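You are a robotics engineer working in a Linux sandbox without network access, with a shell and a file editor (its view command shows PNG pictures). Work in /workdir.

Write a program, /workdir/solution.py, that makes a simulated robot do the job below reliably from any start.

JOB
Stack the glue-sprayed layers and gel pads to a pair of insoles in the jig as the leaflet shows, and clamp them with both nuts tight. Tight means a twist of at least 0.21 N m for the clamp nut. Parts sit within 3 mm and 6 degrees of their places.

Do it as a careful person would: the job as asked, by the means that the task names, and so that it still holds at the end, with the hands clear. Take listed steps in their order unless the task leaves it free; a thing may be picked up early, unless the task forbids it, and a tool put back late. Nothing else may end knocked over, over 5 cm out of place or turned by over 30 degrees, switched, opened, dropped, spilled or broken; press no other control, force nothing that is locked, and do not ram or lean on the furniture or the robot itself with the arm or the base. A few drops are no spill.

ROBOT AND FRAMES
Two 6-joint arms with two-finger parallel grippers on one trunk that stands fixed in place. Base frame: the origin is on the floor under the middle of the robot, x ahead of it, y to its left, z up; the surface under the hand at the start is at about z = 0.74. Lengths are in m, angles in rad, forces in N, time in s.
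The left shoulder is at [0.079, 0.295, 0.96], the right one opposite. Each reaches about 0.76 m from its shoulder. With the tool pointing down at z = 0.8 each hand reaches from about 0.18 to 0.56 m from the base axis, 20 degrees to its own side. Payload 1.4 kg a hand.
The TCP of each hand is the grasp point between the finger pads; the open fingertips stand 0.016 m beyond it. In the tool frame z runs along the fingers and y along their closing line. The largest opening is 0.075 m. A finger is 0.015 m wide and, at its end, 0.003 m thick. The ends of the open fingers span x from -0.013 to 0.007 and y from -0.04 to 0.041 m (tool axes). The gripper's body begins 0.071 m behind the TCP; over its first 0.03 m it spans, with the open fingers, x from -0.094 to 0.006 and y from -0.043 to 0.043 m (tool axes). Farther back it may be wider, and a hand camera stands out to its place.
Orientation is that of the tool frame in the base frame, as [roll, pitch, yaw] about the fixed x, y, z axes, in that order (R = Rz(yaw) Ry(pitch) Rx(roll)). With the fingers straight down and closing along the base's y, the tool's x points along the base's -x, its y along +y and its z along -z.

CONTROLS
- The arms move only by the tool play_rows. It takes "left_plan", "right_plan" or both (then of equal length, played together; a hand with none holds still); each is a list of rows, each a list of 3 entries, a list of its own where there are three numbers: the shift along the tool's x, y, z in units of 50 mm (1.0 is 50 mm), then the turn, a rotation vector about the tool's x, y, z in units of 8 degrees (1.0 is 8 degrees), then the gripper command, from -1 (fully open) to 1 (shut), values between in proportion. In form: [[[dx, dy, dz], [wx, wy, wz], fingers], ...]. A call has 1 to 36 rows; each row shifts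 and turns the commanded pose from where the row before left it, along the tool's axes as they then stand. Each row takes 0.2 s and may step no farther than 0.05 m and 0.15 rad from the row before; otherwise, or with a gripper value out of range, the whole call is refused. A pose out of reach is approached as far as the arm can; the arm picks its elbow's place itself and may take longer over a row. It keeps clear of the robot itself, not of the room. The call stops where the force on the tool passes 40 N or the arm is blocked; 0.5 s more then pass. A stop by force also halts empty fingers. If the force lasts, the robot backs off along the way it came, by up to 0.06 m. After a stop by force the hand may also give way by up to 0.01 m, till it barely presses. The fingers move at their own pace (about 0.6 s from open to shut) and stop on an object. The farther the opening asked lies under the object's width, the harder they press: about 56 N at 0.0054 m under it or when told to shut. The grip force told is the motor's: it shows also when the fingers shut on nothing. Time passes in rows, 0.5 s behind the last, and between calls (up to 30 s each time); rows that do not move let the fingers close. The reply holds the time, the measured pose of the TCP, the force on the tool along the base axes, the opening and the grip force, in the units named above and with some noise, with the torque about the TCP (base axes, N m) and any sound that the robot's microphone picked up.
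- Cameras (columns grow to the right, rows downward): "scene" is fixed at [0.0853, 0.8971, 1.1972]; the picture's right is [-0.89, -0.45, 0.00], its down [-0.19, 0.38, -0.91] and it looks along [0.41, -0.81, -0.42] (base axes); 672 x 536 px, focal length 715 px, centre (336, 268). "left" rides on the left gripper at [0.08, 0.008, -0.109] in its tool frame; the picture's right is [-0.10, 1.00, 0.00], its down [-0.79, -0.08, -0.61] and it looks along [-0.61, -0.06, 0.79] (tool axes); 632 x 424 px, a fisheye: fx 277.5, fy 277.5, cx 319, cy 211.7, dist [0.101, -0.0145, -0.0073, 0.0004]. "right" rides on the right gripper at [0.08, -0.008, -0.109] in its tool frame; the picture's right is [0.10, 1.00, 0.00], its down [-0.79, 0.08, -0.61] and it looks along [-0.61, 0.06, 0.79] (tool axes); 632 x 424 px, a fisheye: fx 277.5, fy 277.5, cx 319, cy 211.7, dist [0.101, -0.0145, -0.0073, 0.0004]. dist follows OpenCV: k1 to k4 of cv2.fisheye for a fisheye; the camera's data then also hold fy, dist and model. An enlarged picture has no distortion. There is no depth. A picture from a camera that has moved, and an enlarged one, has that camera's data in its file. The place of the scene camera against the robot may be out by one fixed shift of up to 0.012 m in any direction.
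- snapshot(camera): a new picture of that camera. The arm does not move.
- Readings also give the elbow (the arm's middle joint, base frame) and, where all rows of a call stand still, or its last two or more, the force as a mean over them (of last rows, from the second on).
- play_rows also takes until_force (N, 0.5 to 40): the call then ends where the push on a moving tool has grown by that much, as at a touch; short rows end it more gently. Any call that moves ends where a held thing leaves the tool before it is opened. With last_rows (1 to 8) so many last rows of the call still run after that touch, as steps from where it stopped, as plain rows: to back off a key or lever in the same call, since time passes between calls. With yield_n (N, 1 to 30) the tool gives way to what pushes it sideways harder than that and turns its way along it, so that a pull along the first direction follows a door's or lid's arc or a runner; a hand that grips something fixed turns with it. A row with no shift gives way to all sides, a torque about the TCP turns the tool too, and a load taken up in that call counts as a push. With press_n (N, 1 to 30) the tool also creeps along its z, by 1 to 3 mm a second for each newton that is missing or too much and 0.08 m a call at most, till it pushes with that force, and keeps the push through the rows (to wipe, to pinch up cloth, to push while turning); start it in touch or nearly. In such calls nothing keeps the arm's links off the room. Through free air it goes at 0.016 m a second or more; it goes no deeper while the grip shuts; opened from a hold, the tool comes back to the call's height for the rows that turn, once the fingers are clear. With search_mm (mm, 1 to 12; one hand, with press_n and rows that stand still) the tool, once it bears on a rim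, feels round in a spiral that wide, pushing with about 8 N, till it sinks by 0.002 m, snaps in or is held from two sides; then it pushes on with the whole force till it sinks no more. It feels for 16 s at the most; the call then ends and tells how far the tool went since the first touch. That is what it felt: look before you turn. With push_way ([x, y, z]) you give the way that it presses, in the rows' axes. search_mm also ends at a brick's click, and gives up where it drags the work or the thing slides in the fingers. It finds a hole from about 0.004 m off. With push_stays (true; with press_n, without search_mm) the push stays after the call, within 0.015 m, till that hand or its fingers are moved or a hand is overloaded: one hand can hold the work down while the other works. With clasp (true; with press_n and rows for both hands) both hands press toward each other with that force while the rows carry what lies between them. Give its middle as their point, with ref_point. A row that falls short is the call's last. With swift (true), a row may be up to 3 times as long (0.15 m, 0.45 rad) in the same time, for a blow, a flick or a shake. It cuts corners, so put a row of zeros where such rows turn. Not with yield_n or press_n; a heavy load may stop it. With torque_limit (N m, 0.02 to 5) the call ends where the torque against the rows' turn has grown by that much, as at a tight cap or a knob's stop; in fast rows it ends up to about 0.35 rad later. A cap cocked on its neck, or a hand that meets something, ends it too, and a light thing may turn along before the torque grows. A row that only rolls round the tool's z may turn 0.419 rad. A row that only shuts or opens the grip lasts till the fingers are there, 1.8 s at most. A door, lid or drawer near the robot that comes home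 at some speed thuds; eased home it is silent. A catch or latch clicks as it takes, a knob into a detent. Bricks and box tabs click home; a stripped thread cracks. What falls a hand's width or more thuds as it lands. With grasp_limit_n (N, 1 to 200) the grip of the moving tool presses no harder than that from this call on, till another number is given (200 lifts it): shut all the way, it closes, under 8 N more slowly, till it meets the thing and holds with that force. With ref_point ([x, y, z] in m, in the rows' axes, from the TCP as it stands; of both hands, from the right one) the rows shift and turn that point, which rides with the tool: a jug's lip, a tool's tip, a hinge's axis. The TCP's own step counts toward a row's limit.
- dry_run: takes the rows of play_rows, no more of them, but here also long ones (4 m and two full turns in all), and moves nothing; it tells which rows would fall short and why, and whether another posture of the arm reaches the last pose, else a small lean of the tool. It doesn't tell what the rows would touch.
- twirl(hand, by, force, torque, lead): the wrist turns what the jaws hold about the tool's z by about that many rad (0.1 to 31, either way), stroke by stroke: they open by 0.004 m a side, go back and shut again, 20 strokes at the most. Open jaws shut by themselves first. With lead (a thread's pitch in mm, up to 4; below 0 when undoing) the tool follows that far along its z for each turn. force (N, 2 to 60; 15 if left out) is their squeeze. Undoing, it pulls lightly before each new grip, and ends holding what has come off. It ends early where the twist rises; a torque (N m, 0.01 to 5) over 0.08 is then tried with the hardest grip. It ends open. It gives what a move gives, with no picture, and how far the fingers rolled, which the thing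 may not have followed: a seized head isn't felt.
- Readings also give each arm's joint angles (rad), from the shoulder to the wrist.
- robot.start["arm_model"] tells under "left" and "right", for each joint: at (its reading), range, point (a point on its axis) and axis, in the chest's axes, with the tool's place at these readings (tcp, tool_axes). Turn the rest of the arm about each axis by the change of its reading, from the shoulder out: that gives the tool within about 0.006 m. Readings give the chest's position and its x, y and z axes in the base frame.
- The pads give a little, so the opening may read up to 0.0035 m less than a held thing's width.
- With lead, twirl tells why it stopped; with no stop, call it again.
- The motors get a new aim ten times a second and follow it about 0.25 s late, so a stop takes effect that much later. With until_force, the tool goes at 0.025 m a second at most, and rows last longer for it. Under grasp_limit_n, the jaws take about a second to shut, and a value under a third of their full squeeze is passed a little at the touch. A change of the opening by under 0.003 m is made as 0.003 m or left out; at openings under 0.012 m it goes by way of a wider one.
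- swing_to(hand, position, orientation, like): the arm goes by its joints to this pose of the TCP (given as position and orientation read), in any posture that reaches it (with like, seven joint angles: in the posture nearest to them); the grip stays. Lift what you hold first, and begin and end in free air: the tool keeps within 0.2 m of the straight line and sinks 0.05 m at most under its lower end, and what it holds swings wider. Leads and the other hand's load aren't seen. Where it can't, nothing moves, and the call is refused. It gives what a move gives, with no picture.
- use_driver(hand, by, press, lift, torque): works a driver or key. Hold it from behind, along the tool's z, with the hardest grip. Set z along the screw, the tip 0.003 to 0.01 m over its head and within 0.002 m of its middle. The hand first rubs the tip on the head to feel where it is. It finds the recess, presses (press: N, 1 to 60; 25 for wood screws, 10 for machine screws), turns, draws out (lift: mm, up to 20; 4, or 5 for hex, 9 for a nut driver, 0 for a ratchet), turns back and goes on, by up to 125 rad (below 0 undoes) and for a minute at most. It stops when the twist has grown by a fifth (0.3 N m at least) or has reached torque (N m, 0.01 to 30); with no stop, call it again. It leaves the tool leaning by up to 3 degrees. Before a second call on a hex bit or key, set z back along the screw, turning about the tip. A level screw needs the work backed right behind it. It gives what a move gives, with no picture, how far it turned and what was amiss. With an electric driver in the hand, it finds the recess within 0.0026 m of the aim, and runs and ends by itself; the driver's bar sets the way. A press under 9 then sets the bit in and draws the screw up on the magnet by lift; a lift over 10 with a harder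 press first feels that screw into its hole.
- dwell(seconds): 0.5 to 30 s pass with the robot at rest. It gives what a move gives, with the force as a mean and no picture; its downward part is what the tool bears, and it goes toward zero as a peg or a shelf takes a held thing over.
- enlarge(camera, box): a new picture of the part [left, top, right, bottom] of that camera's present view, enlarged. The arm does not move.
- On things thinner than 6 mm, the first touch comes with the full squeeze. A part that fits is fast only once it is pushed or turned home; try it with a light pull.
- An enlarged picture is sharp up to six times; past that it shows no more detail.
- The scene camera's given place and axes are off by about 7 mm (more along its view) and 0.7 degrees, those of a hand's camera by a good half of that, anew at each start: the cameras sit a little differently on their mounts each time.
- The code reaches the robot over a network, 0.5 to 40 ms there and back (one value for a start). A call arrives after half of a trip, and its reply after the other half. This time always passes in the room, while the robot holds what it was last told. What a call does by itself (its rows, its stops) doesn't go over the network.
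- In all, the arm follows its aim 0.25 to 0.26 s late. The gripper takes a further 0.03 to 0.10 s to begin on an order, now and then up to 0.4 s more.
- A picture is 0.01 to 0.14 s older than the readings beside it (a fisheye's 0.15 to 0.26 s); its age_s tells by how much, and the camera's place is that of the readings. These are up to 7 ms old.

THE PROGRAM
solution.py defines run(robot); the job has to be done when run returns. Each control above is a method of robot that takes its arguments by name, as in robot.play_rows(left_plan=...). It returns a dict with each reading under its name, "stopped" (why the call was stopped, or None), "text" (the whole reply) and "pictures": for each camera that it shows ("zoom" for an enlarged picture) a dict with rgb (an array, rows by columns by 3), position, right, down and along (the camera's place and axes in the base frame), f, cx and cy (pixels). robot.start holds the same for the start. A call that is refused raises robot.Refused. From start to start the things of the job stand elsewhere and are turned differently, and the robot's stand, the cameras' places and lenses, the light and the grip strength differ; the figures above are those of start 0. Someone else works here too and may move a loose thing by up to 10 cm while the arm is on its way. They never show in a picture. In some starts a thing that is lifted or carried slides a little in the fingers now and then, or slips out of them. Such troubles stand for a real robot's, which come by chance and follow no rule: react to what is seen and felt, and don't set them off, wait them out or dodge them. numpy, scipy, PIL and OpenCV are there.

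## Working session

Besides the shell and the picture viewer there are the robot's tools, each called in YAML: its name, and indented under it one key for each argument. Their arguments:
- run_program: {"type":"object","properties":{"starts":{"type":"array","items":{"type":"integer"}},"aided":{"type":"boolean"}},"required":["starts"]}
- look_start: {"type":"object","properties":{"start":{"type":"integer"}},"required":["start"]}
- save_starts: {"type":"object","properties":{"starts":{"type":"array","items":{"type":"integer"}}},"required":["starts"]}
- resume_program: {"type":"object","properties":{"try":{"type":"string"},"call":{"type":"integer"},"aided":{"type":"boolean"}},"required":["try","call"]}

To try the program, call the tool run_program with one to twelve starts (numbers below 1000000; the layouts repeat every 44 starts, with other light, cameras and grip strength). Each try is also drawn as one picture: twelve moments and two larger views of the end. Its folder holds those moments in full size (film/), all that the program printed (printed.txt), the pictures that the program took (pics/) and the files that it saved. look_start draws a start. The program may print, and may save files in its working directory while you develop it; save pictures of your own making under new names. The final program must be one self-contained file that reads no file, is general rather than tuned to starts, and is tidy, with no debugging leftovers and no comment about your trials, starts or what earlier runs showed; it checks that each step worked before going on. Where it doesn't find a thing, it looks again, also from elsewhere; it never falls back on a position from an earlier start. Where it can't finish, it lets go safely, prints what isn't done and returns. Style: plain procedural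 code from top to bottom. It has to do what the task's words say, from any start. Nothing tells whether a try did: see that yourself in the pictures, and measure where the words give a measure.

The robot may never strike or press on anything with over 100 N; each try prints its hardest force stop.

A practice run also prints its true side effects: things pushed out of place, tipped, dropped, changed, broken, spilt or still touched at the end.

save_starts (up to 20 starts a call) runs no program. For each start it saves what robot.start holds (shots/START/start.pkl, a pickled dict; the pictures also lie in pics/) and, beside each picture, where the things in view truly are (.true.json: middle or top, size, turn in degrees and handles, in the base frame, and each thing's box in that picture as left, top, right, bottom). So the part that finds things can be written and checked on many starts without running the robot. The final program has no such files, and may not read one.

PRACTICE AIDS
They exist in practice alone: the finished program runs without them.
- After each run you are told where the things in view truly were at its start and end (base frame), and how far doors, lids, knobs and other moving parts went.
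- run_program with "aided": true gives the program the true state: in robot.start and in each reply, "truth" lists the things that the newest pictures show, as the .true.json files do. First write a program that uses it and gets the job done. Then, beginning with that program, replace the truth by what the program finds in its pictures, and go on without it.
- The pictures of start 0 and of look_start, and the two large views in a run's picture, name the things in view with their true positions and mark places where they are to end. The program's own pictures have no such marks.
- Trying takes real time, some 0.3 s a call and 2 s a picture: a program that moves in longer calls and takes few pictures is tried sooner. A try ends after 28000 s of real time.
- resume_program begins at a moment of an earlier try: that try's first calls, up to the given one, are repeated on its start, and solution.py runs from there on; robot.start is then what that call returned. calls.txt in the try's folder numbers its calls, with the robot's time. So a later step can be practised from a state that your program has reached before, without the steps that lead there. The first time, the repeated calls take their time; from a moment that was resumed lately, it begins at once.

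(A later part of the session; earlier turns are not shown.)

```bash
cd /workdir; sed -n '371,$p' src/steps.py
```

```text
        lose(name)
    if not shows(view, name, 0.6) or ends.mean() > 3 or ends.max() > 4.5:
        raise Mishap("the bar doesn't lie on the blocks")


def round_nut(name, heading, tilt, depth=4.5):
    """The tool pose that has a nut's head between the fingers, their tips that far (mm) past its middle."""
    return tool_at(middle_of(name), heading, tilt) @ frame((0, 0, depth * MM) - TIP)


def stroke_range(hand):
    """A tilt, and the headings between which the hand can turn a nut on its stud at that tilt."""
    top = stud_top(hand)
    ranges = []
    for tilt in np.arange(0, 46, 4) * DEG:
        ends = []
        for way in (-1, 1):
            headings = radial(hand, top) + way * np.arange(0, 100, 5) * DEG
            free = [reaches(hand, [tool_at(top + [0.004, 0, 0.003], heading, tilt)]) for heading in headings]
            ends.append(headings[max(np.argmin(free + [False]) - 1, 0)])
        if ends[1] - ends[0] > 15 * DEG:
            ranges.append((ends[1] - ends[0] - 2 * tilt, tilt, *ends))
    if not ranges:
        raise Unfinished(f"the {hand} hand can't turn a nut on its stud")
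    return max(ranges)[1:]


def circle(robot, hand, name, heading, tilt, pace, press=0, **options):
    """Takes the tool round the axis of a nut on its stud to the heading, by pace (rad) a row."""
    start = radial(hand, middle_of(name))
    start += wrap(heading_of(tool_pose(hand)) - start)
    shares = np.cumsum([0.3, 0.7] + [1] * int(max(abs(heading - start) / pace - 1, 0)) + [0.7, 0.3])
    headings = start + (heading - start) * shares / shares[-1]
    path = [link_angles(hand)] + [reached_by(hand, round_nut(name, each, tilt)) for each in headings]
    commands = lead(hand, path, [give(hand, q, [0, 0, -press]) for q in path], swift=pace > 0.14)
    return play(robot, {hand: commands}, swift=pace > 0.14, **options)


def nut_height(robot, hand, name):
    """Looks at a nut on its stud; returns its height (mm) over the table."""
    nut = THINGS[name]
    nut.update(on="jig", pose=flat(*stud_top(hand)[:2], nut["pose"][2, 3]))
    free = {name: np.array([0.15 * MM, 0.15 * MM, 2 * MM, 1e-6, 1e-6, 0.2]), "bar": loose(0.5 * MM, 0.01)}
    view = look(robot, hand, free, zoom=middle_of(name) if nut["pose"][2, 3] < TABLE + (LEVEL["nut"] + 3) * MM else None)
    refit(view, name, nut["pose"], [0.001, 0.001, 0.01, 0, 0, 0.27], free[name])
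    LOG('NUT', view["seen"][name], (nut["pose"][:3, 3] - [*stud_top(hand)[:2], TABLE]) * 1000, THINGS["jig"]["pose"][:2, 3] * 1000, yaw_of(THINGS["jig"]["pose"]) / DEG, lean_of("bar") / DEG, (THINGS["bar"]["pose"][2, 3] - TABLE) * 1000)
    if not shows(view, name, 0.5):
        lose(name)
        raise Mishap(f"the {name} isn't on its stud")
    return (nut["pose"][2, 3] - TABLE) / MM


def grip_nut(robot, hand, name, heading, tilt, squeeze):
    settle(robot, hand, round_nut(name, heading, tilt), (3, 3.5, 2.5))
    set_fingers(robot, hand, 0, grasp_limit_n=squeeze)
    if not feels(hand, name):
        raise Mishap(f"the fingers missed the {name} on its stud")


def stroke(robot, hand, name, heading, tilt, careful):
    """Turns the gripped nut on to the heading and lets go; returns whether it ran freely."""
    options = {"pace": 0.13, "torque_limit": 0.3} if careful else {"pace": 0.26}
    try:
        reply = circle(robot, hand, name, heading, tilt, press=1, **options)
        LOG('stroke', ARMS[hand]["width"] * 1000, np.array(reply[hand + "_force"]), reply[hand + "_moment"][2], miss(hand, round_nut(name, heading, tilt)))
        free = True
    except Mishap:
        free = False
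    set_fingers(robot, hand, NUT_ROOM)
    if careful or not free:
        swing(robot, hand, at_rest(hand, link_angles(hand)))
    return free


def is_tight(robot, hand, name, heading, tilt):
    """Turns a nut on in small steps with the hardest grip; returns whether it bears the full twist."""
    grip_nut(robot, hand, name, heading, tilt, 200)
    twists = []
    for k in range(24):
        here, there = [reached_by(hand, round_nut(name, heading - 0.03 * step, tilt)) for step in (k, k + 1)]
        twist = play(robot, {hand: [ARMS[hand]["command"] + there - here] * 2})[hand + "_moment"][2]
        twists.append(twist)
        if twist > FULL_TWIST or (k > 6 and twist < 0.18):
            break
    LOG('TWISTS', twists)
    set_fingers(robot, hand, NUT_ROOM)
    return twist > FULL_TWIST


def run_down(robot, hand, name):
    """Turns a nut down its stud, stroke by stroke, to its goal (mm over the table) or until it is tight."""
    nut, (tilt, low, high) = THINGS[name], stroke_range(hand)
    free = not nut["tight"]
    if np.linalg.norm(miss(hand, round_nut(name, high, tilt))) > 12:
        travel(robot, hand, raised(round_nut(name, (low + 2 * high) / 3, tilt), 0.02), NUT_ROOM)
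        nut_height(robot, hand, name)
        move(robot, hand, (round_nut(name, (low + 2 * high) / 3, tilt), SLOW))
    for _ in range(int(14 * np.pi * 2 / (high - low))):
        heading = high if free else (low + 2 * high) / 3
        circle(robot, hand, name, heading, tilt, 0.38)
        height = nut_height(robot, hand, name)
        nut["tight"] = not free and is_tight(robot, hand, name, heading, tilt)
        if nut["tight"] and height > LEVEL["nut"] + 4.5:
            raise Unfinished(f"the {name} jams on its stud")
        if nut["tight"] or height < nut["goal"]:
            return
        end = heading - 2 * np.pi * (height - nut["goal"]) / THREAD_PITCH - 0.5
        grip_nut(robot, hand, name, heading, tilt, 30)
        free = stroke(robot, hand, name, max(end, low), tilt, careful=height < LEVEL["nut"] + 2.5)
    raise Unfinished(f"the {name} doesn't come tight")


def start_nut(robot, hand, name):
    """Sets a nut on its stud and runs it down until it is just clear of the bar."""
    nut, (tilt, low, high) = THINGS[name], stroke_range(hand)
    locate(robot, hand, name)
    off = offset(name, frame(stud_top(hand)))
    if ARMS[hand]["holds"] or np.hypot(*off[:2]) > 4 or off[2] > -4:
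        handy = lean_of(name) < 7 * DEG and reaches(hand, [round_nut(name, radial(hand, middle_of(name)), tilt, 6.5)])
        if ARMS[hand]["holds"] or not handy:
            stand_nut(robot, hand, name, apply(THINGS[hand + " tray"]["pose"], (-0.19, -0.04 * SIDE[hand], TRAY_TOP * MM)))
        nut["pose"] = flat(*nut["pose"][:3, 3], radial(hand, middle_of(name)))
        pick(robot, hand, name, inverse(nut["pose"]) @ round_nut(name, yaw_of(nut["pose"]), tilt, 6.5))
        slip_on(robot, hand, flat(*stud_top(hand), 0.35 * low + 0.65 * high), np.eye(4), NUT_BORE, 16, 8)
        nut.update(on="jig", pose=flat(*nut["pose"][:3, 3]))
        ARMS[hand]["holds"] = None
        stroke(robot, hand, name, low, tilt, careful=True)
    nut.update(goal=LEVEL["nut"] + 2, tight=False)
    run_down(robot, hand, name)


def tighten_nut(robot, hand, name):
    if THINGS[name]["on"] != "jig":
        start_nut(robot, hand, name)
    else:
        run_down(robot, hand, name)


def head_height(lean):
    """How high the middle of a nut's head is over what the nut rests on at that lean."""
    aside, up = abs(np.sin(lean)) / 2, np.cos(lean) / 2
    return max(BOSS_WIDTH * aside + (NUT_HEIGHT + BOSS_HEIGHT) * up,
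               NUT_WIDTH * aside + (NUT_HEIGHT - BOSS_HEIGHT) * abs(up)) * MM


def take_nut(robot, hand, name):
    """Takes a nut however it lies, with the tool as nearly along its axis as the arm allows."""
    nut, lean = THINGS[name], lean_of(name)
    away = radial(hand, middle_of(name)) / 2 if np.sin(lean) < 0.12 else np.arctan2(*-nut["pose"][1::-1, 2])
    ways = [(abs(sign * lean - tilt), away + back, sign * lean, tilt) for sign, back in ((1, 0), (-1, np.pi))
            for tilt in np.arange(-25, 46, 5) * DEG if reaches(hand, [round_nut(name, away + back, tilt, 6.5)])]
    if not ways:
        raise Mishap(f"the {hand} hand can't reach the {name}")
    _, heading, lean, tilt = min(ways)
    depth = min(6.5, (head_height(lean) - TIP_HALF * abs(np.sin(tilt)) - MM) / np.cos(tilt) / MM)
    nut["pose"] = pitched(flat(*middle_of(name), heading), 0, lean) @ frame((0, 0, -HEAD_MIDDLE))
    LOG('nut grasp', heading / DEG, tilt / DEG, lean / DEG)
    pick(robot, hand, name, inverse(nut["pose"]) @ round_nut(name, heading, tilt, depth))


def stand_nut(robot, hand, name, spot):
    """Sets a nut down at the spot, as nearly upright as the arm allows, and checks that it stands."""
    if ARMS[hand]["holds"] != name:
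        take_nut(robot, hand, name)
    for lean in sorted(np.arange(-180, 181, 5) * DEG, key=abs):
        pose = pitched(flat(*spot + [0, 0, head_height(lean)]), 0, lean) @ frame((0, 0, -HEAD_MIDDLE))
        tool = holding_at(hand, pose)
        if -27 * DEG < np.arctan2(tool[0, 2], -tool[2, 2]) < 42 * DEG and reaches(hand, [tool]):
            break
    else:
        raise Mishap(f"the {hand} hand can't set the {name} down")
    LOG('nut lean left', lean / DEG)
    put_down(robot, hand, pose)
    THINGS[name]["pose"] = flat(*THINGS[name]["pose"][:2, 3], spot[2])
    move(robot, hand, (raised(tool_pose(hand), 0.03), EASY))
    view = look(robot, hand, {name: lying(2 * MM, 0.05)})
    LOG('STOOD', name, view["seen"][name], (THINGS[name]["pose"][:3, 3] - spot) * 1000)
    if abs(lean) > 60 * DEG or not shows(view, name, 0.6):
        lose(name)
        raise Mishap(f"the {name} doesn't stand upright")


# ---------------------------------------------------------------- bringing the jig into reach, and back

# Hands that move the jig twist clockwise by this much (rad), so that they can't loosen the nuts.
TIGHTENING_BIAS = -0.015


def set_aside(robot, hand, name):
    """Moves the bar or a nut from the jig's way to the table beside a tray."""
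    locate(robot, hand, name)
    tray = THINGS[hand + " tray"]["pose"]
    if name == "bar":
        spot = tray @ frame((-0.11, 0.26 * SIDE[hand], 0))
        if ARMS[hand]["holds"] != name:
            take_bar(robot, hand, [spot])
        put_down(robot, hand, spot)
    elif ARMS[hand]["holds"] or abs(middle_of(name)[1] - THINGS["jig"]["pose"][1, 3]) < 0.15:
        stand_nut(robot, hand, name, apply(tray, (-0.2, 0.2 * SIDE[hand], 0)))


def haul(robot, way):
    """Moves both hands, and the jig with them, along the way; each pushes as hard as it takes to keep up."""
    starts = {hand: displaced(tool_pose(hand), np.array([0, 0, 0, 0, 0, TIGHTENING_BIAS])) for hand in HANDS}
    forces = {hand: 4 * unit(way) for hand in HANDS}
    shares = np.linspace(0, 1, int(np.linalg.norm(way) / 0.003) + 2)[1:]
    try:
        for part in np.array_split(shares, len(shares) // 5 + 1) + [shares[-1:]]:
            reply = play(robot, {hand: bearing(hand, [(frame(share * way) @ starts[hand], forces[hand]) for share in part])
                         for hand in HANDS})
            for hand in HANDS:
                short = apply(starts[hand], TIP) + part[-1] * way - apply(tool_pose(hand), TIP)
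                LOG('haul', hand, short * 1000, forces[hand], np.array(reply[hand + "_force"]), reply[hand + '_moment'][2], (heading_of(tool_pose(hand)) - heading_of(starts[hand])) / DEG, ARMS[hand]['width'] * 1000)
                forces[hand] = np.clip(forces[hand] + 100 * short, [-14, -2, -2], [14, 2, 2])
    finally:
        gone = sum(apply(tool_pose(hand), TIP) - apply(starts[hand], TIP) for hand in HANDS)
        shift_thing("jig", frame(gone * [0.5, 0.5, 0]))
    play(robot, {hand: eased(hand, ARMS[hand]["command"], at_rest(hand, link_angles(hand)), SLOW / 2) for hand in HANDS})


def refind_jig(robot):
    """Measures where the jig has got to, and checks that this is its goal."""
    for hand in HANDS:
        rise(robot, hand)
    stand_by(robot, "right")
    travel(robot, "left", in_reach("left", tool_at(THINGS["jig"]["pose"][:3, 3] + [-0.02, 0.12, 0.14], -30 * DEG, 15 * DEG)))
    view, names = take_view(robot, "left"), carried_by("jig")
    fit([view], THINGS, [name for name in THINGS if name not in names], {}, ROUGH, (7, 4, 3))
    for spread in ([0.03, 0.02, 0, 0, 0, 0.12], [0.005, 0.005, 0, 0, 0, 0.03]):
        shift_thing("jig", search([view], THINGS, names, THINGS["jig"]["pose"], spread)[0])
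    seen = fit([view], THINGS, list(THINGS), {"jig": lying(0.005, 0.05)}, ROUGH)[0]
    LOG('JIG AT', THINGS["jig"]["pose"][:2, 3] * 1000, yaw_of(THINGS["jig"]["pose"]) / DEG, seen["jig"])
    SHOW(view)
    if matched({name: seen[name] for name in names}) < 0.5:
        raise Unfinished("the jig isn't found")
    if np.linalg.norm(THINGS["jig"]["goal"] - THINGS["jig"]["pose"][:3, 3]) > 0.025:
        raise Mishap("the jig hasn't come along")


def move_jig(robot, first, name):
    """Slides the jig to its goal with both hands, by the outermost nut, stud or pin on each side."""
    jig, rods = THINGS[name], THINGS[name]["shape"]["rods"]
    way = jig["goal"] - jig["pose"][:3, 3]
    opening, depth = (NUT_ROOM, 0.012) if THINGS["bar"]["on"] == name else (0.03, 0.014)
    for hand in (first, OTHER[first]):
        tops = apply(jig["pose"], rods[:, [0, 1, 4]])
        spot = tops[np.argmax(tops @ [-0.2, SIDE[hand], 0])] - [0, 0, depth]
        hold = inverse(jig["pose"]) @ flat(*spot, radial(hand, spot + np.maximum(way, 0)))
        grasp = choose_grasp(hand, name, [hold], [frame(way) @ jig["pose"]])[0]
        travel(robot, hand, raised(jig["pose"] @ grasp, 0.025), opening)
        look(robot, hand)
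        move(robot, hand, (jig["pose"] @ grasp, SLOW))
        settle(robot, hand, jig["pose"] @ grasp, (2, 2, 2))
        set_fingers(robot, hand, 0, grasp_limit_n=35)
        LOG('GRIP rod', ARMS[hand]["width"] * 1000)
        if ARMS[hand]["width"] < 2 * MM:
            raise Mishap("the fingers missed the jig")
    haul(robot, way)
    for hand in HANDS:
        set_fingers(robot, hand, opening)
    refind_jig(robot)


def pull_needed():
    """How far the jig has to come nearer for the hands to get at their studs and nests from above."""
    waists = {hand: apply(seat(hand + " board"), (WAIST[0] * MM, 0, 0)) - [0.015, 0, 0] for hand in HANDS}
    ahead, across, _ = np.transpose([spot - ARM_BASE[hand] for hand in HANDS for spot in (stud_top(hand), waists[hand])])
    excess = np.max(ahead - np.sqrt(np.maximum(0.485 ** 2 - across ** 2, 0)))
    return min(excess, 0.13 if studs_abreast() else 0.16, THINGS["jig"]["pose"][0, 3] - 0.345)


# ---------------------------------------------------------------- the job

def recover(robot):
    """After a mishap, finds out whether the hands still have their loads."""
    note_reply(robot.dwell(seconds=1))
    for hand, arm in ARMS.items():
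        name = arm["holds"]
        if name and not feels(hand, name):
            arm["holds"] = None
            lose(name)
        if not arm["holds"] and arm["opening"] == 0:
            set_fingers(robot, hand, min(arm["width"] + 0.015, 0.075))


def do(robot, step, hand, name):
    """Does one step with one thing; after a mishap it tries again, now and then with a fresh grip."""
    for attempt in range(10):
        try:
            if attempt:
                recover(robot)
            stand_by(robot, OTHER[hand])
            if ARMS[hand]["holds"] and attempt % 3 == 0:
                put_back(robot, hand)
            step(robot, hand, name)
            CHECK(name)
            return
        except (Mishap, robot.Refused) as mishap:
            print(f"Trying again: {mishap}")
            LOG('MISHAP', mishap)
    raise Unfinished(f"the {name} isn't in place")


def make_room(robot):
    jig = THINGS["jig"]["pose"][:3, 3]
    for name, form, y in (("bar", bar_shape(), 0), ("left nut", nut_shape(), 0.17), ("right nut", nut_shape(), -0.14)):
        THINGS[name] = {"shape": form, "pose": frame(jig + [-0.19, y, 0])}
        lose(name)
    share_out_studs()
    if pull_needed() > 0.015:
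        for hand, name in (("left", "left nut"), ("right", "right nut"), ("right", "bar")):
            do(robot, set_aside, hand, name)
        THINGS["jig"]["goal"] = jig - [pull_needed(), 0, 0]
        do(robot, move_jig, "left", "jig")
        CHECK('pulled')


def lay_up(robot):
    for kind in ("board", "foam", "arch", "heel", "toe", "ball", "cover", "block"):
        for hand in HANDS:
            if THINGS[f"{hand} {kind}"]["on"] not in ("jig", hand + " foam"):
                do(robot, lay_pad if kind in PAD_SIZE else lay_sole, hand, f"{hand} {kind}")


def clamp(robot):
    """Puts on the bar and the nuts. They are tightened by turns, as a tilted bar would squeeze the layers out."""
    if THINGS["bar"]["on"] != "jig":
        do(robot, lay_bar, "right", "bar")
    nuts = {hand: THINGS[hand + " nut"] for hand in HANDS}
    for hand in HANDS:
        if nuts[hand]["on"] != "jig":
            do(robot, start_nut, hand, hand + " nut")
    found_tight = 0
    for count, hand in enumerate(HANDS * 12):
        nuts[hand]["goal"] = 0 if nuts[OTHER[hand]]["tight"] else LEVEL["nut"] + 1.2 - 0.35 * count
        do(robot, tighten_nut, hand, hand + " nut")
        found_tight = found_tight + 1 if nuts[hand]["tight"] else 0
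        if found_tight == 3:
            return
    raise Unfinished("the nuts don't come tight")


def return_jig(robot, home):
    """Slides the jig back to about where it stood, if both hands can hold its nuts at once."""
    if studs_abreast() and np.linalg.norm(home - THINGS["jig"]["pose"][:3, 3]) > 0.04:
        THINGS["jig"]["goal"] = home - [0.015, 0, 0]
        do(robot, move_jig, "left", "jig")


def withdraw(robot):
    """Puts back what a hand still holds, and takes both hands clear of the work."""
    for hand, arm in ARMS.items():
        for _ in range(2):
            try:
                recover(robot)
                if arm["holds"]:
                    put_back(robot, hand)
                rise(robot, hand)
                if hand + " tray" in THINGS:
                    stand_by(robot, hand)
                break
            except (Mishap, Unfinished, robot.Refused) as mishap:
                print(f"The {hand} hand isn't clear yet: {mishap}")


def run(robot):
    try:
        survey(robot)
        CHECK('survey')
        home = THINGS["jig"]["pose"][:3, 3]
        make_room(robot)
        lay_up(robot)
        clamp(robot)
        print("The insoles are laid up and both nuts are tight.")
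        return_jig(robot, home)
    except (Unfinished, Mishap, robot.Refused) as problem:
        print(f"Not done: {problem}")
        LOG('UNFINISHED', problem)
    withdraw(robot)
```

```bash
cd /workdir; ls runs | tail -20; cat sv.py; cat dev.py; cat py.sh; cat mock.py; grep -n "" runs/050_*54*/log.txt | awk -F'[][]' '$2>=95 && $2<=150' | cut -c1-260
```

```text
049_start54
049_start55
049_start56
049_start62
049_start71
050_start44
050_start45
050_start50
050_start52
050_start54
050_start55
050_start57
050_start60
050_start61
050_start63
050_start64
050_start66
051_start50
052_start50
053_start50
from dev import *
import dev
run=sys.argv[1];run=run if '/' in run else glob.glob('runs/*'+run)[-1]
cols,scale=int(sys.argv[2]),float(sys.argv[3]);ims=[]
for a in sys.argv[4:]:
    raw=a.endswith('r');k=int(a.rstrip('r'))
    v=RESTORE(f'{run}/st/v{k:03d}.pkl');m=cv2.resize((255*(v['rgb']/255)**0.75).astype('u1'),None,fx=scale,fy=scale,interpolation=cv2.INTER_CUBIC) if raw else overlay(v,None,scale)
    cv2.putText(m,str(k),(5,20),0,0.7,(255,255,0),2);ims.append(m)
save('a.png',tile(ims,cols))
import json,pickle,glob,sys,os,time
from PIL import Image
_here=os.path.dirname(os.path.abspath(__file__))
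for _f in open(_here+'/src/order.txt').read().split():
    exec(compile(open(f'{_here}/src/{_f}.py').read(),f'{_here}/src/{_f}.py','exec'))
exec(open(_here+'/devlog.py').read())
np.set_printoptions(precision=3,suppress=True,linewidth=170)
def loadpic(f):
    d=json.load(open(f.replace('.png','.json')));d['rgb']=np.array(Image.open(f).convert('RGB'));return d
def loadview(f): return make_view(loadpic(f))
def save(f,m): Image.fromarray(np.clip(m,0,255).astype('u1')).save(f if '/' in f else _here+'/pics/'+f)
def tile(ims,cols):
    h=max(m.shape[0] for m in ims);w=max(m.shape[1] for m in ims)
    M=np.zeros((h*((len(ims)+cols-1)//cols),w*cols,3),'u1')
    for i,m in enumerate(ims):
        if m.ndim==2: m=np.dstack([m]*3)
        M[i//cols*h:i//cols*h+m.shape[0],i%cols*w:i%cols*w+m.shape[1]]=np.clip(m,0,255)
    return M
def ortho(v,T,x0,x1,y0,y1,res,grid=0.01):
    X,Y=np.meshgrid(np.arange(x0,x1,res),np.arange(y1,y0,-res))
    m=np.clip(sample(v['rgb'],project(v,apply(T,np.stack([X,Y,X*0],-1))))*1.3,0,255).astype('u1')
    if grid:
        for x in np.arange(np.ceil(x0/grid),x1/grid):
            for y in np.arange(np.ceil(y0/grid),y1/grid):
                cv2.circle(m,(int(round((x*grid-x0)/res)),int(round((y1-y*grid)/res))),1 if (x%5 or y%5) else 2,(0,255,255) if (x%5 or y%5) else (255,0,0),-1)
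    return m
#!/bin/bash
cd /workdir; export OMP_NUM_THREADS=1 OPENBLAS_NUM_THREADS=1; PYTHONPATH=/workdir:$PYTHONPATH python "$@"
import dev,sys
from dev import *
G=dev.__dict__
class R:
    class Refused(Exception): pass
    def dwell(s,**k): return {}
def play_(robot,commands,**o):
    for h,c in commands.items(): ARMS[h]['command']=c[-1];note_joints(h,c[-1])
    return {h+k:[0,0,1] for h in HANDS for k in('_force','_moment')}
class Seen(dict):
    def __missing__(s,k): return (100,1.0)
def locate_(robot,hand,name):
    t=THINGS[name]
    if 'sought at' in t:
        p=t.pop('sought at');j=HOME[0]
        t['pose']=t['taken from'] if 'taken from' in t else {'bar':flat(j[0]-0.15,j[1],TABLE,np.pi/2),'left nut':flat(j[0]-0.17,j[1]+0.135,TABLE),'right nut':flat(j[0]-0.19,j[1]-0.02,TABLE)}[name]
N={'strokes':0}
def nut_height_(robot,hand,name):
    THINGS[name].update(on='jig',pose=flat(*stud_top(hand)[:2],TABLE+0.047));N[hand]=np.round(np.array(stroke_range(hand))/DEG);return 47
def stroke_(robot,hand,name,heading,tilt,careful): circle(robot,hand,name,heading,tilt,0.26);return False
msgs=[];tilts=[]
def LOG_(*a):
    if a[0] in('MISHAP','UNFINISHED'): msgs.append(str(a[1]))
    if a[0]=='grasp': tilts.append('%s%s%d%s'%(a[1][0],a[1].split()[-1][:2],round(a[2]),'/%d'%round(a[3]) if a[3] else ''))
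def flush_(robot,hand,name):
    THINGS[name].update(on=name.split()[0]+' foam',pose=seat(name));touching(hand,middle_of(name)+[0.016,0,0]);return True
G.update(play=play_,lead=lambda hand,path,loads=None,swift=False:list(path),at_rest=lambda h,q:q,sag=lambda q:0*q,trail=lambda q:0*q,note_reply=lambda r:r,
  look=lambda *a,**k:{'seen':Seen()},check_load=lambda *a,**k:None,watch_bar=lambda *a:None,locate=locate_,is_flush=flush_,nut_height=nut_height_,feels=lambda *a:True,
  refind_jig=lambda r:None,LOG=LOG_,CHECK=lambda *a:None,stroke=stroke_,survey=lambda r:None,print=lambda *a:None)
HOME=[0]
cases=[(x,y,a) for a in eval(sys.argv[1]) for x,y in eval(sys.argv[2])]
for x,y,a in cases:
    THINGS.clear();msgs.clear();tilts.clear();HOME[0]=(x,y);N.clear()
    for h in HANDS:
        q=solve_arm(h,tool_at((0.35,0.3*SIDE[h],0.9)))
        ARMS[h]={"joints": q, "command": q, "way": np.zeros(6), "adrift": False, "width": 0.075, "opening": 0.075,"errors": np.zeros(18), "rest": np.eye(4),"holds":None}
        add_tray(h);shift_thing(h+' tray',frame((x+0.04-0.59,y-0.006*SIDE[h],0)))
    THINGS['jig']={'shape':jig_shape(),'pose':flat(x,y,TABLE,a*DEG),'on':None}
    G['run'](R())
    print(x,y,a,'FAIL '+str(list(dict.fromkeys(msgs))[:3]) if msgs else 'ok',N.get('left'),N.get('right'),' '.join(tilts) if len(sys.argv)>3 else '')
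86:[96] look left [-1.3 1.7 -0.6 1.8 4.4 2.4] Ltray:45/0.93 Lfoam:439/0.92 Lcover:164/0.95 Lblock:80/0.90 Rtray:62/0.95 Rboard:203/0.92 Rfoam:154/0.93 jig:413/0.91 Lboard:100/0.93 ODD 
87:[96] LOAD left board 100/0.93 [-0.6 0.1 -0.6 0.2 -0.1 0.0] 47.90
88:[96] DOWN left board [-1.5 0.3 5.7 -0.9 -0.4 -0.1] [20.3 19.1]
89:[96] centre [-1.5 0.3]
90:[97] centre [-1.3 -0.1]
91:[98] centre [-1.3 -0.1]
92:[102] look left [-1.0 0.9 -0.5 2.4 4.7 0.3] Ltray:58/0.98 Lfoam:464/0.93 Lcover:232/0.97 Lblock:150/0.90 Rtray:82/0.98 Rboard:260/1.00 Rfoam:329/0.88 Rblock:29/0.97 jig:468/0.90 Lboard:210/0.89 ODD 
93:[102] PLACED left board [-0.3 -0.6 0.0 -0.0 -0.0 -0.2] 210/0.89
94:[102] === checkpoint left board clock 200.90 real 287 cpu 26
95:[102] TRUE left board [0.51, 0.01, 0.772] -90.00 left board+1 2.0,51.0,15,-1,0
96:[103] grasp right board 8.00 0.00
97:[105] look right [-1.1 0.1 -0.6 -0.5 2.9 1.8] Lboard:79/0.91 Rtray:33/0.97 Rfoam:262/0.92 Rcover:212/0.94 Rblock:39/0.90 jig:376/0.92 bar:14/0.64 Rboard:199/1.00 ODD 
98:[105] BEFORE right board 199/1.00
99:[108] settled 2 [-0.1 -0.0 -0.6]
100:[109] GRIP right board 47.90
101:[112] look right [-0.9 -0.6 -0.8 -0.3 4.0 0.3] Ltray:83/0.98 Lboard:210/0.93 Lfoam:233/0.94 Rtray:52/0.96 Rfoam:460/0.88 Rcover:215/1.00 Rblock:127/0.89 jig:386/0.88 Rboard:117/0.88 ODD 
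102:[112] LOAD right board 117/0.88 [-1.0 -0.1 -1.0 -0.1 0.1 -0.0] 47.90
103:[112] hover 0 [-0.5 0.4 5.1 0.3 0.4 0.0] 0.40 0.43
104:[114] look right [-1.2 -1.0 -1.0 -1.3 5.2 0.2] Ltray:76/0.99 Lboard:186/0.96 Lfoam:153/0.91 Rtray:47/0.98 Rfoam:454/0.93 Rcover:190/1.00 Rblock:107/0.93 jig:375/0.88 Rboard:103/0.91 ODD 
105:[114] LOAD right board 103/0.91 [-1.7 -0.1 -1.2 -0.8 0.4 0.1] 47.90
106:[114] DOWN right board [-1.7 -0.0 5.6 0.6 -0.1 0.2] [19.8 19.4]
107:[114] centre [-1.7 -0.0]
108:[115] centre [-1.7 -0.0]
109:[116] centre [-0.3 0.3]
110:[119] look right [-0.6 -1.4 -1.8 -0.4 6.3 -1.5] Ltray:92/0.99 Lboard:211/0.89 Lfoam:350/0.95 Lblock:46/0.96 Rtray:62/0.97 Rfoam:459/0.86 Rcover:262/0.95 Rblock:180/0.91 Rtoe:7/0.86 jig:493/0.78 Rnut:31/1.00 Rboard:212/0.89 ODD 
111:[119] PLACED right board [-1.5 1.0 -0.0 0.0 0.0 0.1] 212/0.89
112:[119] === checkpoint right board clock 234.60 real 332 cpu 27
113:[119] TRUE right board [0.51, 0.01, 0.772] -90.00 left board+1 2.0,51.0,15,-1,0 | right board-1 0.0,-52.0,15,0,0
114:[120] grasp left foam 10.00 0.00
115:[122] look left [-0.1 -0.5 -0.3 -0.1 2.0 2.5] Ltray:54/0.85 Lboard:82/0.94 Lcover:153/0.96 Lheel:38/0.89 Ltoe:25/1.00 jig:154/0.82 Lfoam:428/0.96 ODD 
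116:[122] BEFORE left foam 428/0.96
117:[123] settled 0 [0.9 0.3 1.5]
118:[124] GRIP left foam 47.90
119:[126] SAID (stopped in row 11 (left hand): the held thing left the tool; the commanded pose is now the measured one)
120:[126] MISHAP stopped in row 11 (left hand): the held thing left the tool; the commanded pose is now the measured one
121:[131] look left [-0.5 0.2 -0.9 0.9 0.9 0.9] Ltray:76/0.84 Lboard:139/0.46 Lcover:166/0.91 Lblock:125/1.00 Rboard:147/0.84 Rblock:260/0.96 jig:518/0.77 Rnut:158/0.95 ODD 
122:[131] seed left foam 0.23 0.84 [539 145] False
123:[131] seed left foam 0.13 0.28 [581 183] False
124:[131] seed left foam 0.11 0.38 [543 183] False
125:[131] seed left foam 0.11 0.23 [441 113] False
126:[131] seed left foam 0.09 0.15 [511 107] False
127:[133] look left [-0.6 0.4 -0.2 0.9 1.5 3.0] Ltray:74/0.62 Lboard:131/0.75 Lcover:30/0.63 Lblock:85/1.00 Rboard:137/0.83 jig:405/0.67 Lnut:127/0.75 Rnut:175/0.82 ODD 
128:[135] look left [-0.1 0.5 0.0 -1.9 1.1 0.8] Ltray:79/0.75 Lboard:233/0.65 Lcover:261/0.85 Lblock:208/1.00 Lheel:86/0.97 Larch:92/0.88 Lball:98/0.91 Ltoe:61/0.82 Rboard:246/0.84 jig:558/0.78 ODD 
129:[135] EXAMINE left foam (0.25 0.14) [-3.1 -0.1 4.4] 0.84 812 0.99 [535 147 17.2] lean 4.53 1.40
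130:[135] level 0.83 [17.5]
131:[135] grasp left foam 10.00 0.00
132:[137] look left [0.1 0.4 0.4 -1.4 -2.7 1.5] Ltray:60/0.95 Lboard:178/0.76 Lcover:260/0.92 Lblock:82/1.00 Rboard:186/0.94 jig:270/0.92 Lfoam:434/0.75 ODD 
133:[137] BEFORE left foam 434/0.75
134:[140] SAID (stopped in row 3 (left hand): the force on the tool passed its limit at 45 N (the readings are from after the stop); the commanded pose is now the measured one)
135:[140] MISHAP stopped in row 3 (left hand): the force on the tool passed its limit at 45 N (the readings are from after the stop); the commanded pose is now the measured one
136:[141] grasp left foam 10.00 0.00
137:[145] look left [0.1 0.2 0.3 -1.2 -2.5 1.2] Ltray:61/0.95 Lboard:174/0.75 Lcover:260/0.94 Lblock:82/1.00 Rboard:185/0.95 jig:279/0.90 Lfoam:436/0.76 ODD 
138:[145] BEFORE left foam 436/0.76
139:[148] SAID (stopped in row 3 (left hand): the force on the tool passed its limit at 47 N (the readings are from after the stop); the commanded pose is now the measured one)
140:[148] MISHAP stopped in row 3 (left hand): the force on the tool passed its limit at 47 N (the readings are from after the stop); the commanded pose is now the measured one
141:[149] grasp left foam 10.00 0.00
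```

```bash
cd /workdir; ./py.sh sv.py runs/050_start54 2 1.3 131r 133r 135 137r; sed -n 135,146p runs/050_start54/calls.txt | cut -c1-400; ls runs/050_start54
```

```text
135 273.3 s snapshot
136 281.8 s play_rows
137 282.2 s snapshot
138 284.8 s play_rows
139 286.0 s play_rows
140 286.9 s play_rows
141 288.5 s dwell
142 289.2 s swing_to
143 291.2 s play_rows
144 294.5 s play_rows
145 295.0 s snapshot
146 297.6 s play_rows
calls.txt
film
film.png
log.txt
pics
printed.txt
solution.py
st
```

View /workdir/pics/a.png

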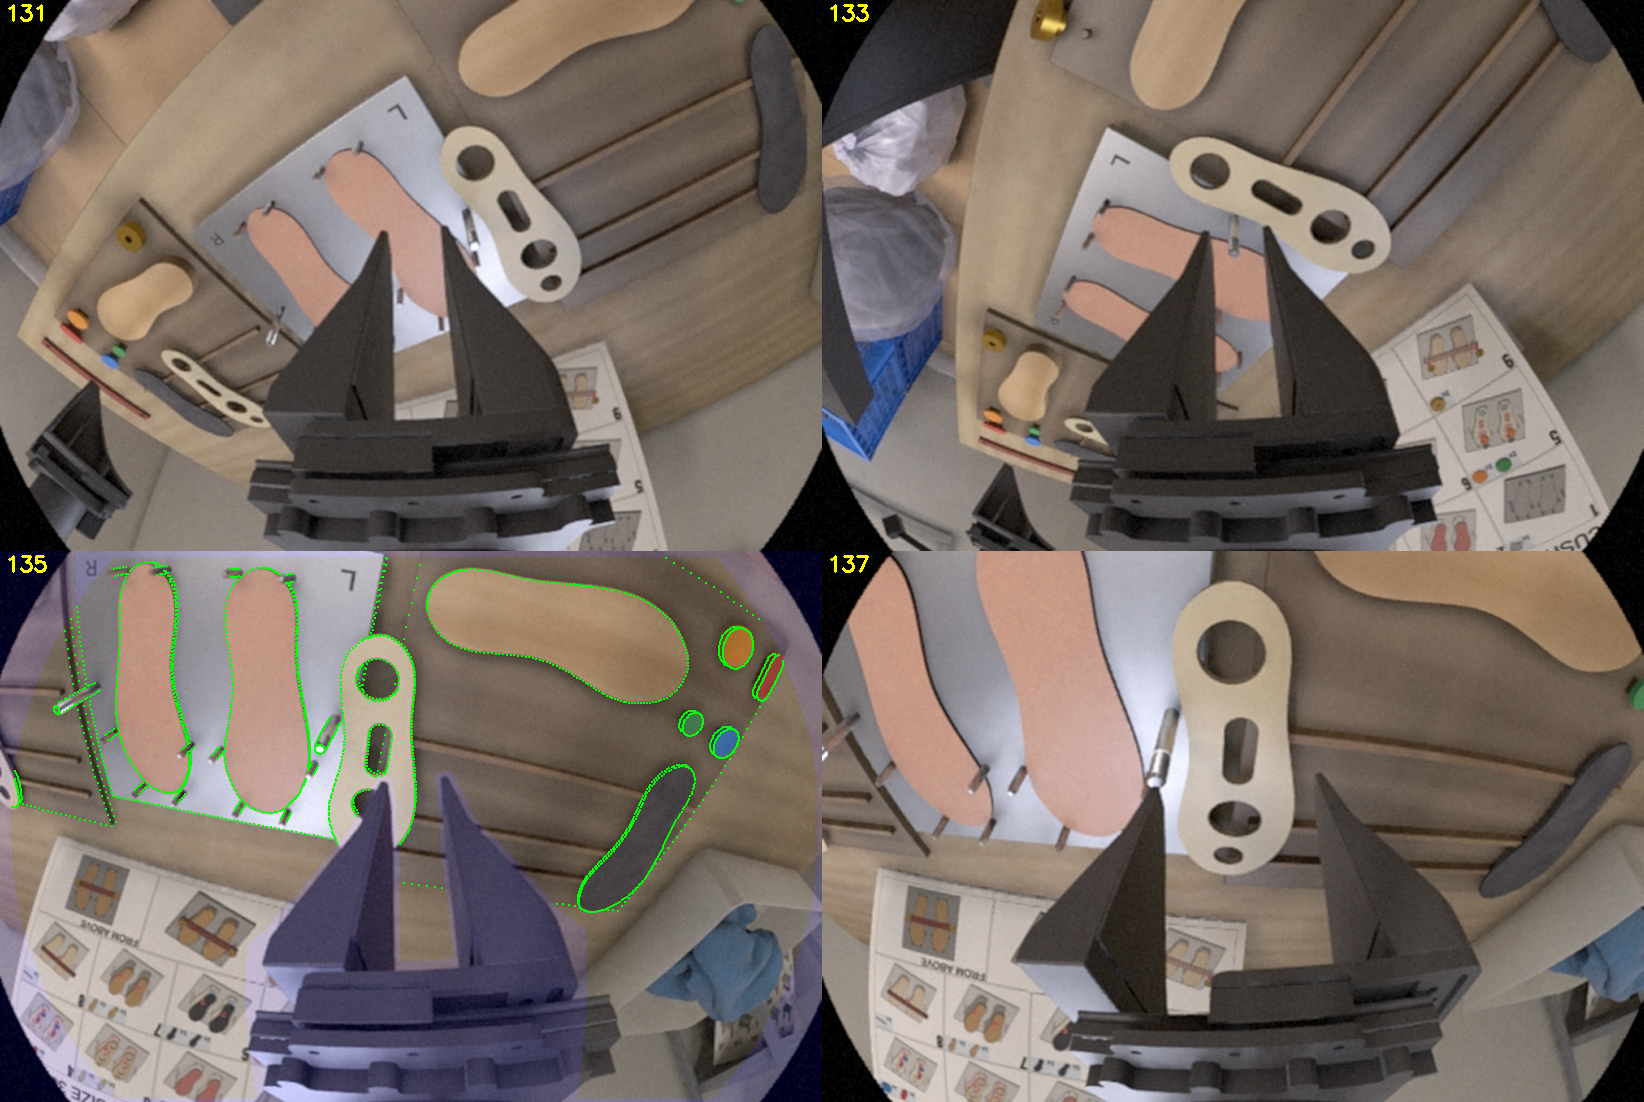

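```bash
cd /workdir; grep -n "" runs/050_start60/log.txt | awk -F'[][]' '$2>=300 && $2<=318' | cut -c1-220; ls runs/050_start60/st | tr '\n' ' ' | cut -c1-1800; grep -h "empty" runs/05*/log.txt runs/049*/log.txt | awk '{print int($3/5)*5, $4}' | sort -n | awk '{a[$1]=a[$1]" "$2} END{for(k in a) print k":"a[k]}' | sort -n | cut -c1-600; grep -n "RAILS\|POST_TOP" src/*.py
```

```text
292:[300] grasp right heel 0.00 0.00
293:[302] look right [0.4 0.5 0.5 0.3 -2.1 2.6] Rtray:61/0.92 Rcover:86/0.94 Rblock:191/0.96 Rball:91/1.00 Rtoe:59/0.97 bar:318/0.87 Rnut:133/0.98 Rheel:84/0.99 ODD 
294:[302] BEFORE right heel 84/0.99
295:[303] settled 0 [1.2 -1.6 0.8]
296:[304] GRIP right heel 28.50
297:[308] look right [-0.3 -1.2 0.3 -2.5 10.0 0.8] Ltray:114/0.84 Lboard:77/0.91 Lfoam:219/0.94 Lblock:130/0.95 Lheel:58/1.00 Larch:68/0.62 Rarch:91/0.54 jig:233/0.77 Rheel:69/0.26 Rfoam:160/0.98 ODD 
298:[309] look zoom right [-0.4 -1.7 0.4 -1.8 10.3 1.5] Ltray:128/0.84 Lboard:77/0.91 Lfoam:219/0.94 Lblock:172/0.91 Lheel:58/1.00 Larch:68/0.65 Rarch:112/0.62 jig:282/0.77 Rheel:142/0.15 Rfoam:255/0.98
299:[309] LOAD right heel 142/0.40 [12.1 -0.2 -4.3 -6.7 -15.7 0.0] 0.00
300:[309] MISHAP the right heel doesn't sit right in the fingers
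301:[314] look right [-0.2 -2.2 0.3 -5.0 13.8 3.1] Ltray:129/0.96 Lboard:126/0.69 Lfoam:332/0.80 Lblock:82/0.95 Lball:99/0.93 Ltoe:35/0.83 Rboard:96/0.86 Rblock:20/0.55 Rheel:63/0.90 Rarch:71/0.68 jig:390/0.85 Lnut:161/0
302:[315] look zoom right [0.2 -3.0 -1.0 -8.9 15.3 2.5] Ltray:133/0.94 Lboard:149/0.66 Lfoam:352/0.76 Lblock:82/0.94 Lball:99/0.93 Ltoe:35/0.80 Rboard:156/0.88 Rblock:19/0.68 Rheel:126/0.59 Rarch:113/0.58 jig:438/0.74 Ln
303:[315] PAD right heel 0.97 0.00 [2.8 -2.7 3.8 -0.5 -0.8 -0.0]
304:[315] empty 19 0.05
305:[315] === checkpoint right heel clock 632.50 real 815 cpu 44
306:[315] TRUE right heel [0.413, 0.004, 0.771] 177.00 left board+1 1.3,51.1,15,1,1 | left foam+1 0.2,53.1,19,1,1 | heel+1 -66.4,44.6,19,-1,1 | arch+1 -14.8,52.3,19,-1,1 | right board-1 1.8,-53.0,14,1,1 | right foam-1 2.
307:[317] grasp left toe 16.00 0.00
c026.pkl c035.pkl c056.pkl c073.pkl c106.pkl c123.pkl c158.pkl c173.pkl c203.pkl c230.pkl c266.pkl c298.pkl c315.pkl c353.pkl c383.pkl c417.pkl c452.pkl c470.pkl c520.pkl c536.pkl c557.pkl c579.pkl c654.pkl c754.pkl c770.pkl c803.pkl c833.pkl c873.pkl c901.pkl c916.pkl c920.pkl v010.pkl v012.pkl v015.pkl v017.pkl v019.pkl v020.pkl v022.pkl v023.pkl v025.pkl v026.pkl v029.pkl v031.pkl v034.pkl v035.pkl v038.pkl v040.pkl v043.pkl v044.pkl v046.pkl v052.pkl v056.pkl v059.pkl v061.pkl v063.pkl v065.pkl v071.pkl v077.pkl v082.pkl v106.pkl v108.pkl v114.pkl v118.pkl v123.pkl v126.pkl v128.pkl v134.pkl v140.pkl v147.pkl v153.pkl v158.pkl v161.pkl v166.pkl v170.pkl v173.pkl v176.pkl v178.pkl v183.pkl v189.pkl v196.pkl v200.pkl v203.pkl v206.pkl v212.pkl v213.pkl v220.pkl v221.pkl v229.pkl v230.pkl v234.pkl v243.pkl v244.pkl v252.pkl v253.pkl v258.pkl v259.pkl v265.pkl v266.pkl v270.pkl v281.pkl v282.pkl v288.pkl v289.pkl v297.pkl v298.pkl v302.pkl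 v308.pkl v309.pkl v314.pkl v315.pkl v319.pkl v330.pkl v331.pkl v338.pkl v339.pkl v352.pkl v353.pkl v357.pkl v364.pkl v365.pkl v373.pkl v374.pkl v382.pkl v383.pkl v387.pkl v396.pkl v397.pkl v407.pkl v408.pkl v416.pkl v417.pkl v421.pkl v428.pkl v429.pkl v436.pkl v437.pkl v443.pkl v444.pkl v451.pkl v452.pkl v456.pkl v462.pkl v467.pkl v470.pkl v473.pkl v475.pkl v485.pkl v487.pkl v489.pkl v491.pkl v493.pkl v498.pkl v504.pkl v511.pkl v514.pkl v520.pkl v524.pkl v530.pkl v533.pkl v536.pkl v539.pkl v544.pkl v551.pkl v557.pkl v559.pkl v566.pkl v567.pkl v569.pkl v570.pkl v579.pkl v582.pkl v587.pkl v589.pkl v600.pkl v606.pkl v611.pkl v617.pkl v622.pkl v627.pkl v633.pkl v639.pkl v640.pkl v646.pkl v647.pkl v653.pkl v654.pkl v658.pkl v666.pkl v668.pkl v680.pkl v686.pkl v692.pkl v698.pkl v704.pkl v710.pkl v716.pkl v722.pkl v728.pkl v734.pkl v740.pkl 
10: 0.00 0.00 0.00 0.00 0.00 0.00 0.00 0.00 0.00 0.00 0.08 0.08 0.08 0.08 0.08 0.08 0.09 0.09 0.09 0.09 0.09 0.10 0.15 0.15 0.15 0.15 0.15 0.15 0.17 0.17 0.17 0.18 0.18 0.21 0.21 0.25 0.33 0.33 0.50 0.60
15: 0.00 0.05 0.05 0.05 0.05 0.05 0.06 0.06 0.06 0.11 0.11 0.11 0.11 0.16 0.16 0.16 0.16
20: 0.00 0.00 0.00 0.04 0.05 0.05 0.05 0.05 0.05 0.05 0.05 0.05 0.05 0.05 0.05 0.05 0.05 0.05 0.05 0.05 0.05 0.05 0.05 0.09 0.09 0.09 0.09 0.09 0.09 0.09 0.10 0.10 0.10 0.10 0.10 0.10 0.10 0.10 0.10 0.10 0.10 0.10 0.10 0.12 0.13 0.13 0.13 0.13 0.14 0.14 0.14 0.14 0.14 0.14 0.14 0.14 0.14 0.14 0.14 0.14 0.14 0.15 0.15 0.15 0.15 0.15 0.17 0.17 0.17 0.18 0.18 0.19 0.19 0.19 0.19 0.20 0.20 0.20 0.20 0.20 0.20 0.20 0.20 0.22 0.24 0.24 0.25 0.25 0.29 0.30 0.50 0.61
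30: 0.35 0.35 0.35 0.37 0.39 0.39 0.50 0.57 0.60 0.60 0.65 0.67 0.70 0.70 0.73
src/shapes.py:16:TRAY_TOP, RAIL_TOP, POST_TOP = 9.0, 17.0, 16.0
src/shapes.py:17:RAILS = (-51, 20, 60)
src/shapes.py:131:        return flat(x * MM, y * side * MM, POST_TOP * MM)
```

```bash
cd /workdir; ./py.sh sv.py runs/050_start60 2 1.2 314r 314 315r 315; grep -h "PAD .* 0.00 \[" runs/05*/log.txt runs/049*/log.txt runs/048*/log.txt | sed 's/.*\[\([^]]*\)\]$/\1/' | python -c "
import sys,numpy as np
a=np.loadtxt(sys.stdin);print(len(a));print(np.percentile(np.abs(a),[50,90,99,100],axis=0))"
```

```text
259
[[ 1.1    0.3    2.4    0.2    0.3    0.   ]
 [ 4.62   1.32   4.2    2.8    1.6    0.3  ]
 [ 7.842  3.326  4.5    5.326  2.71   0.742]
 [ 8.4    5.     4.5   11.4    3.9    0.9  ]]
```

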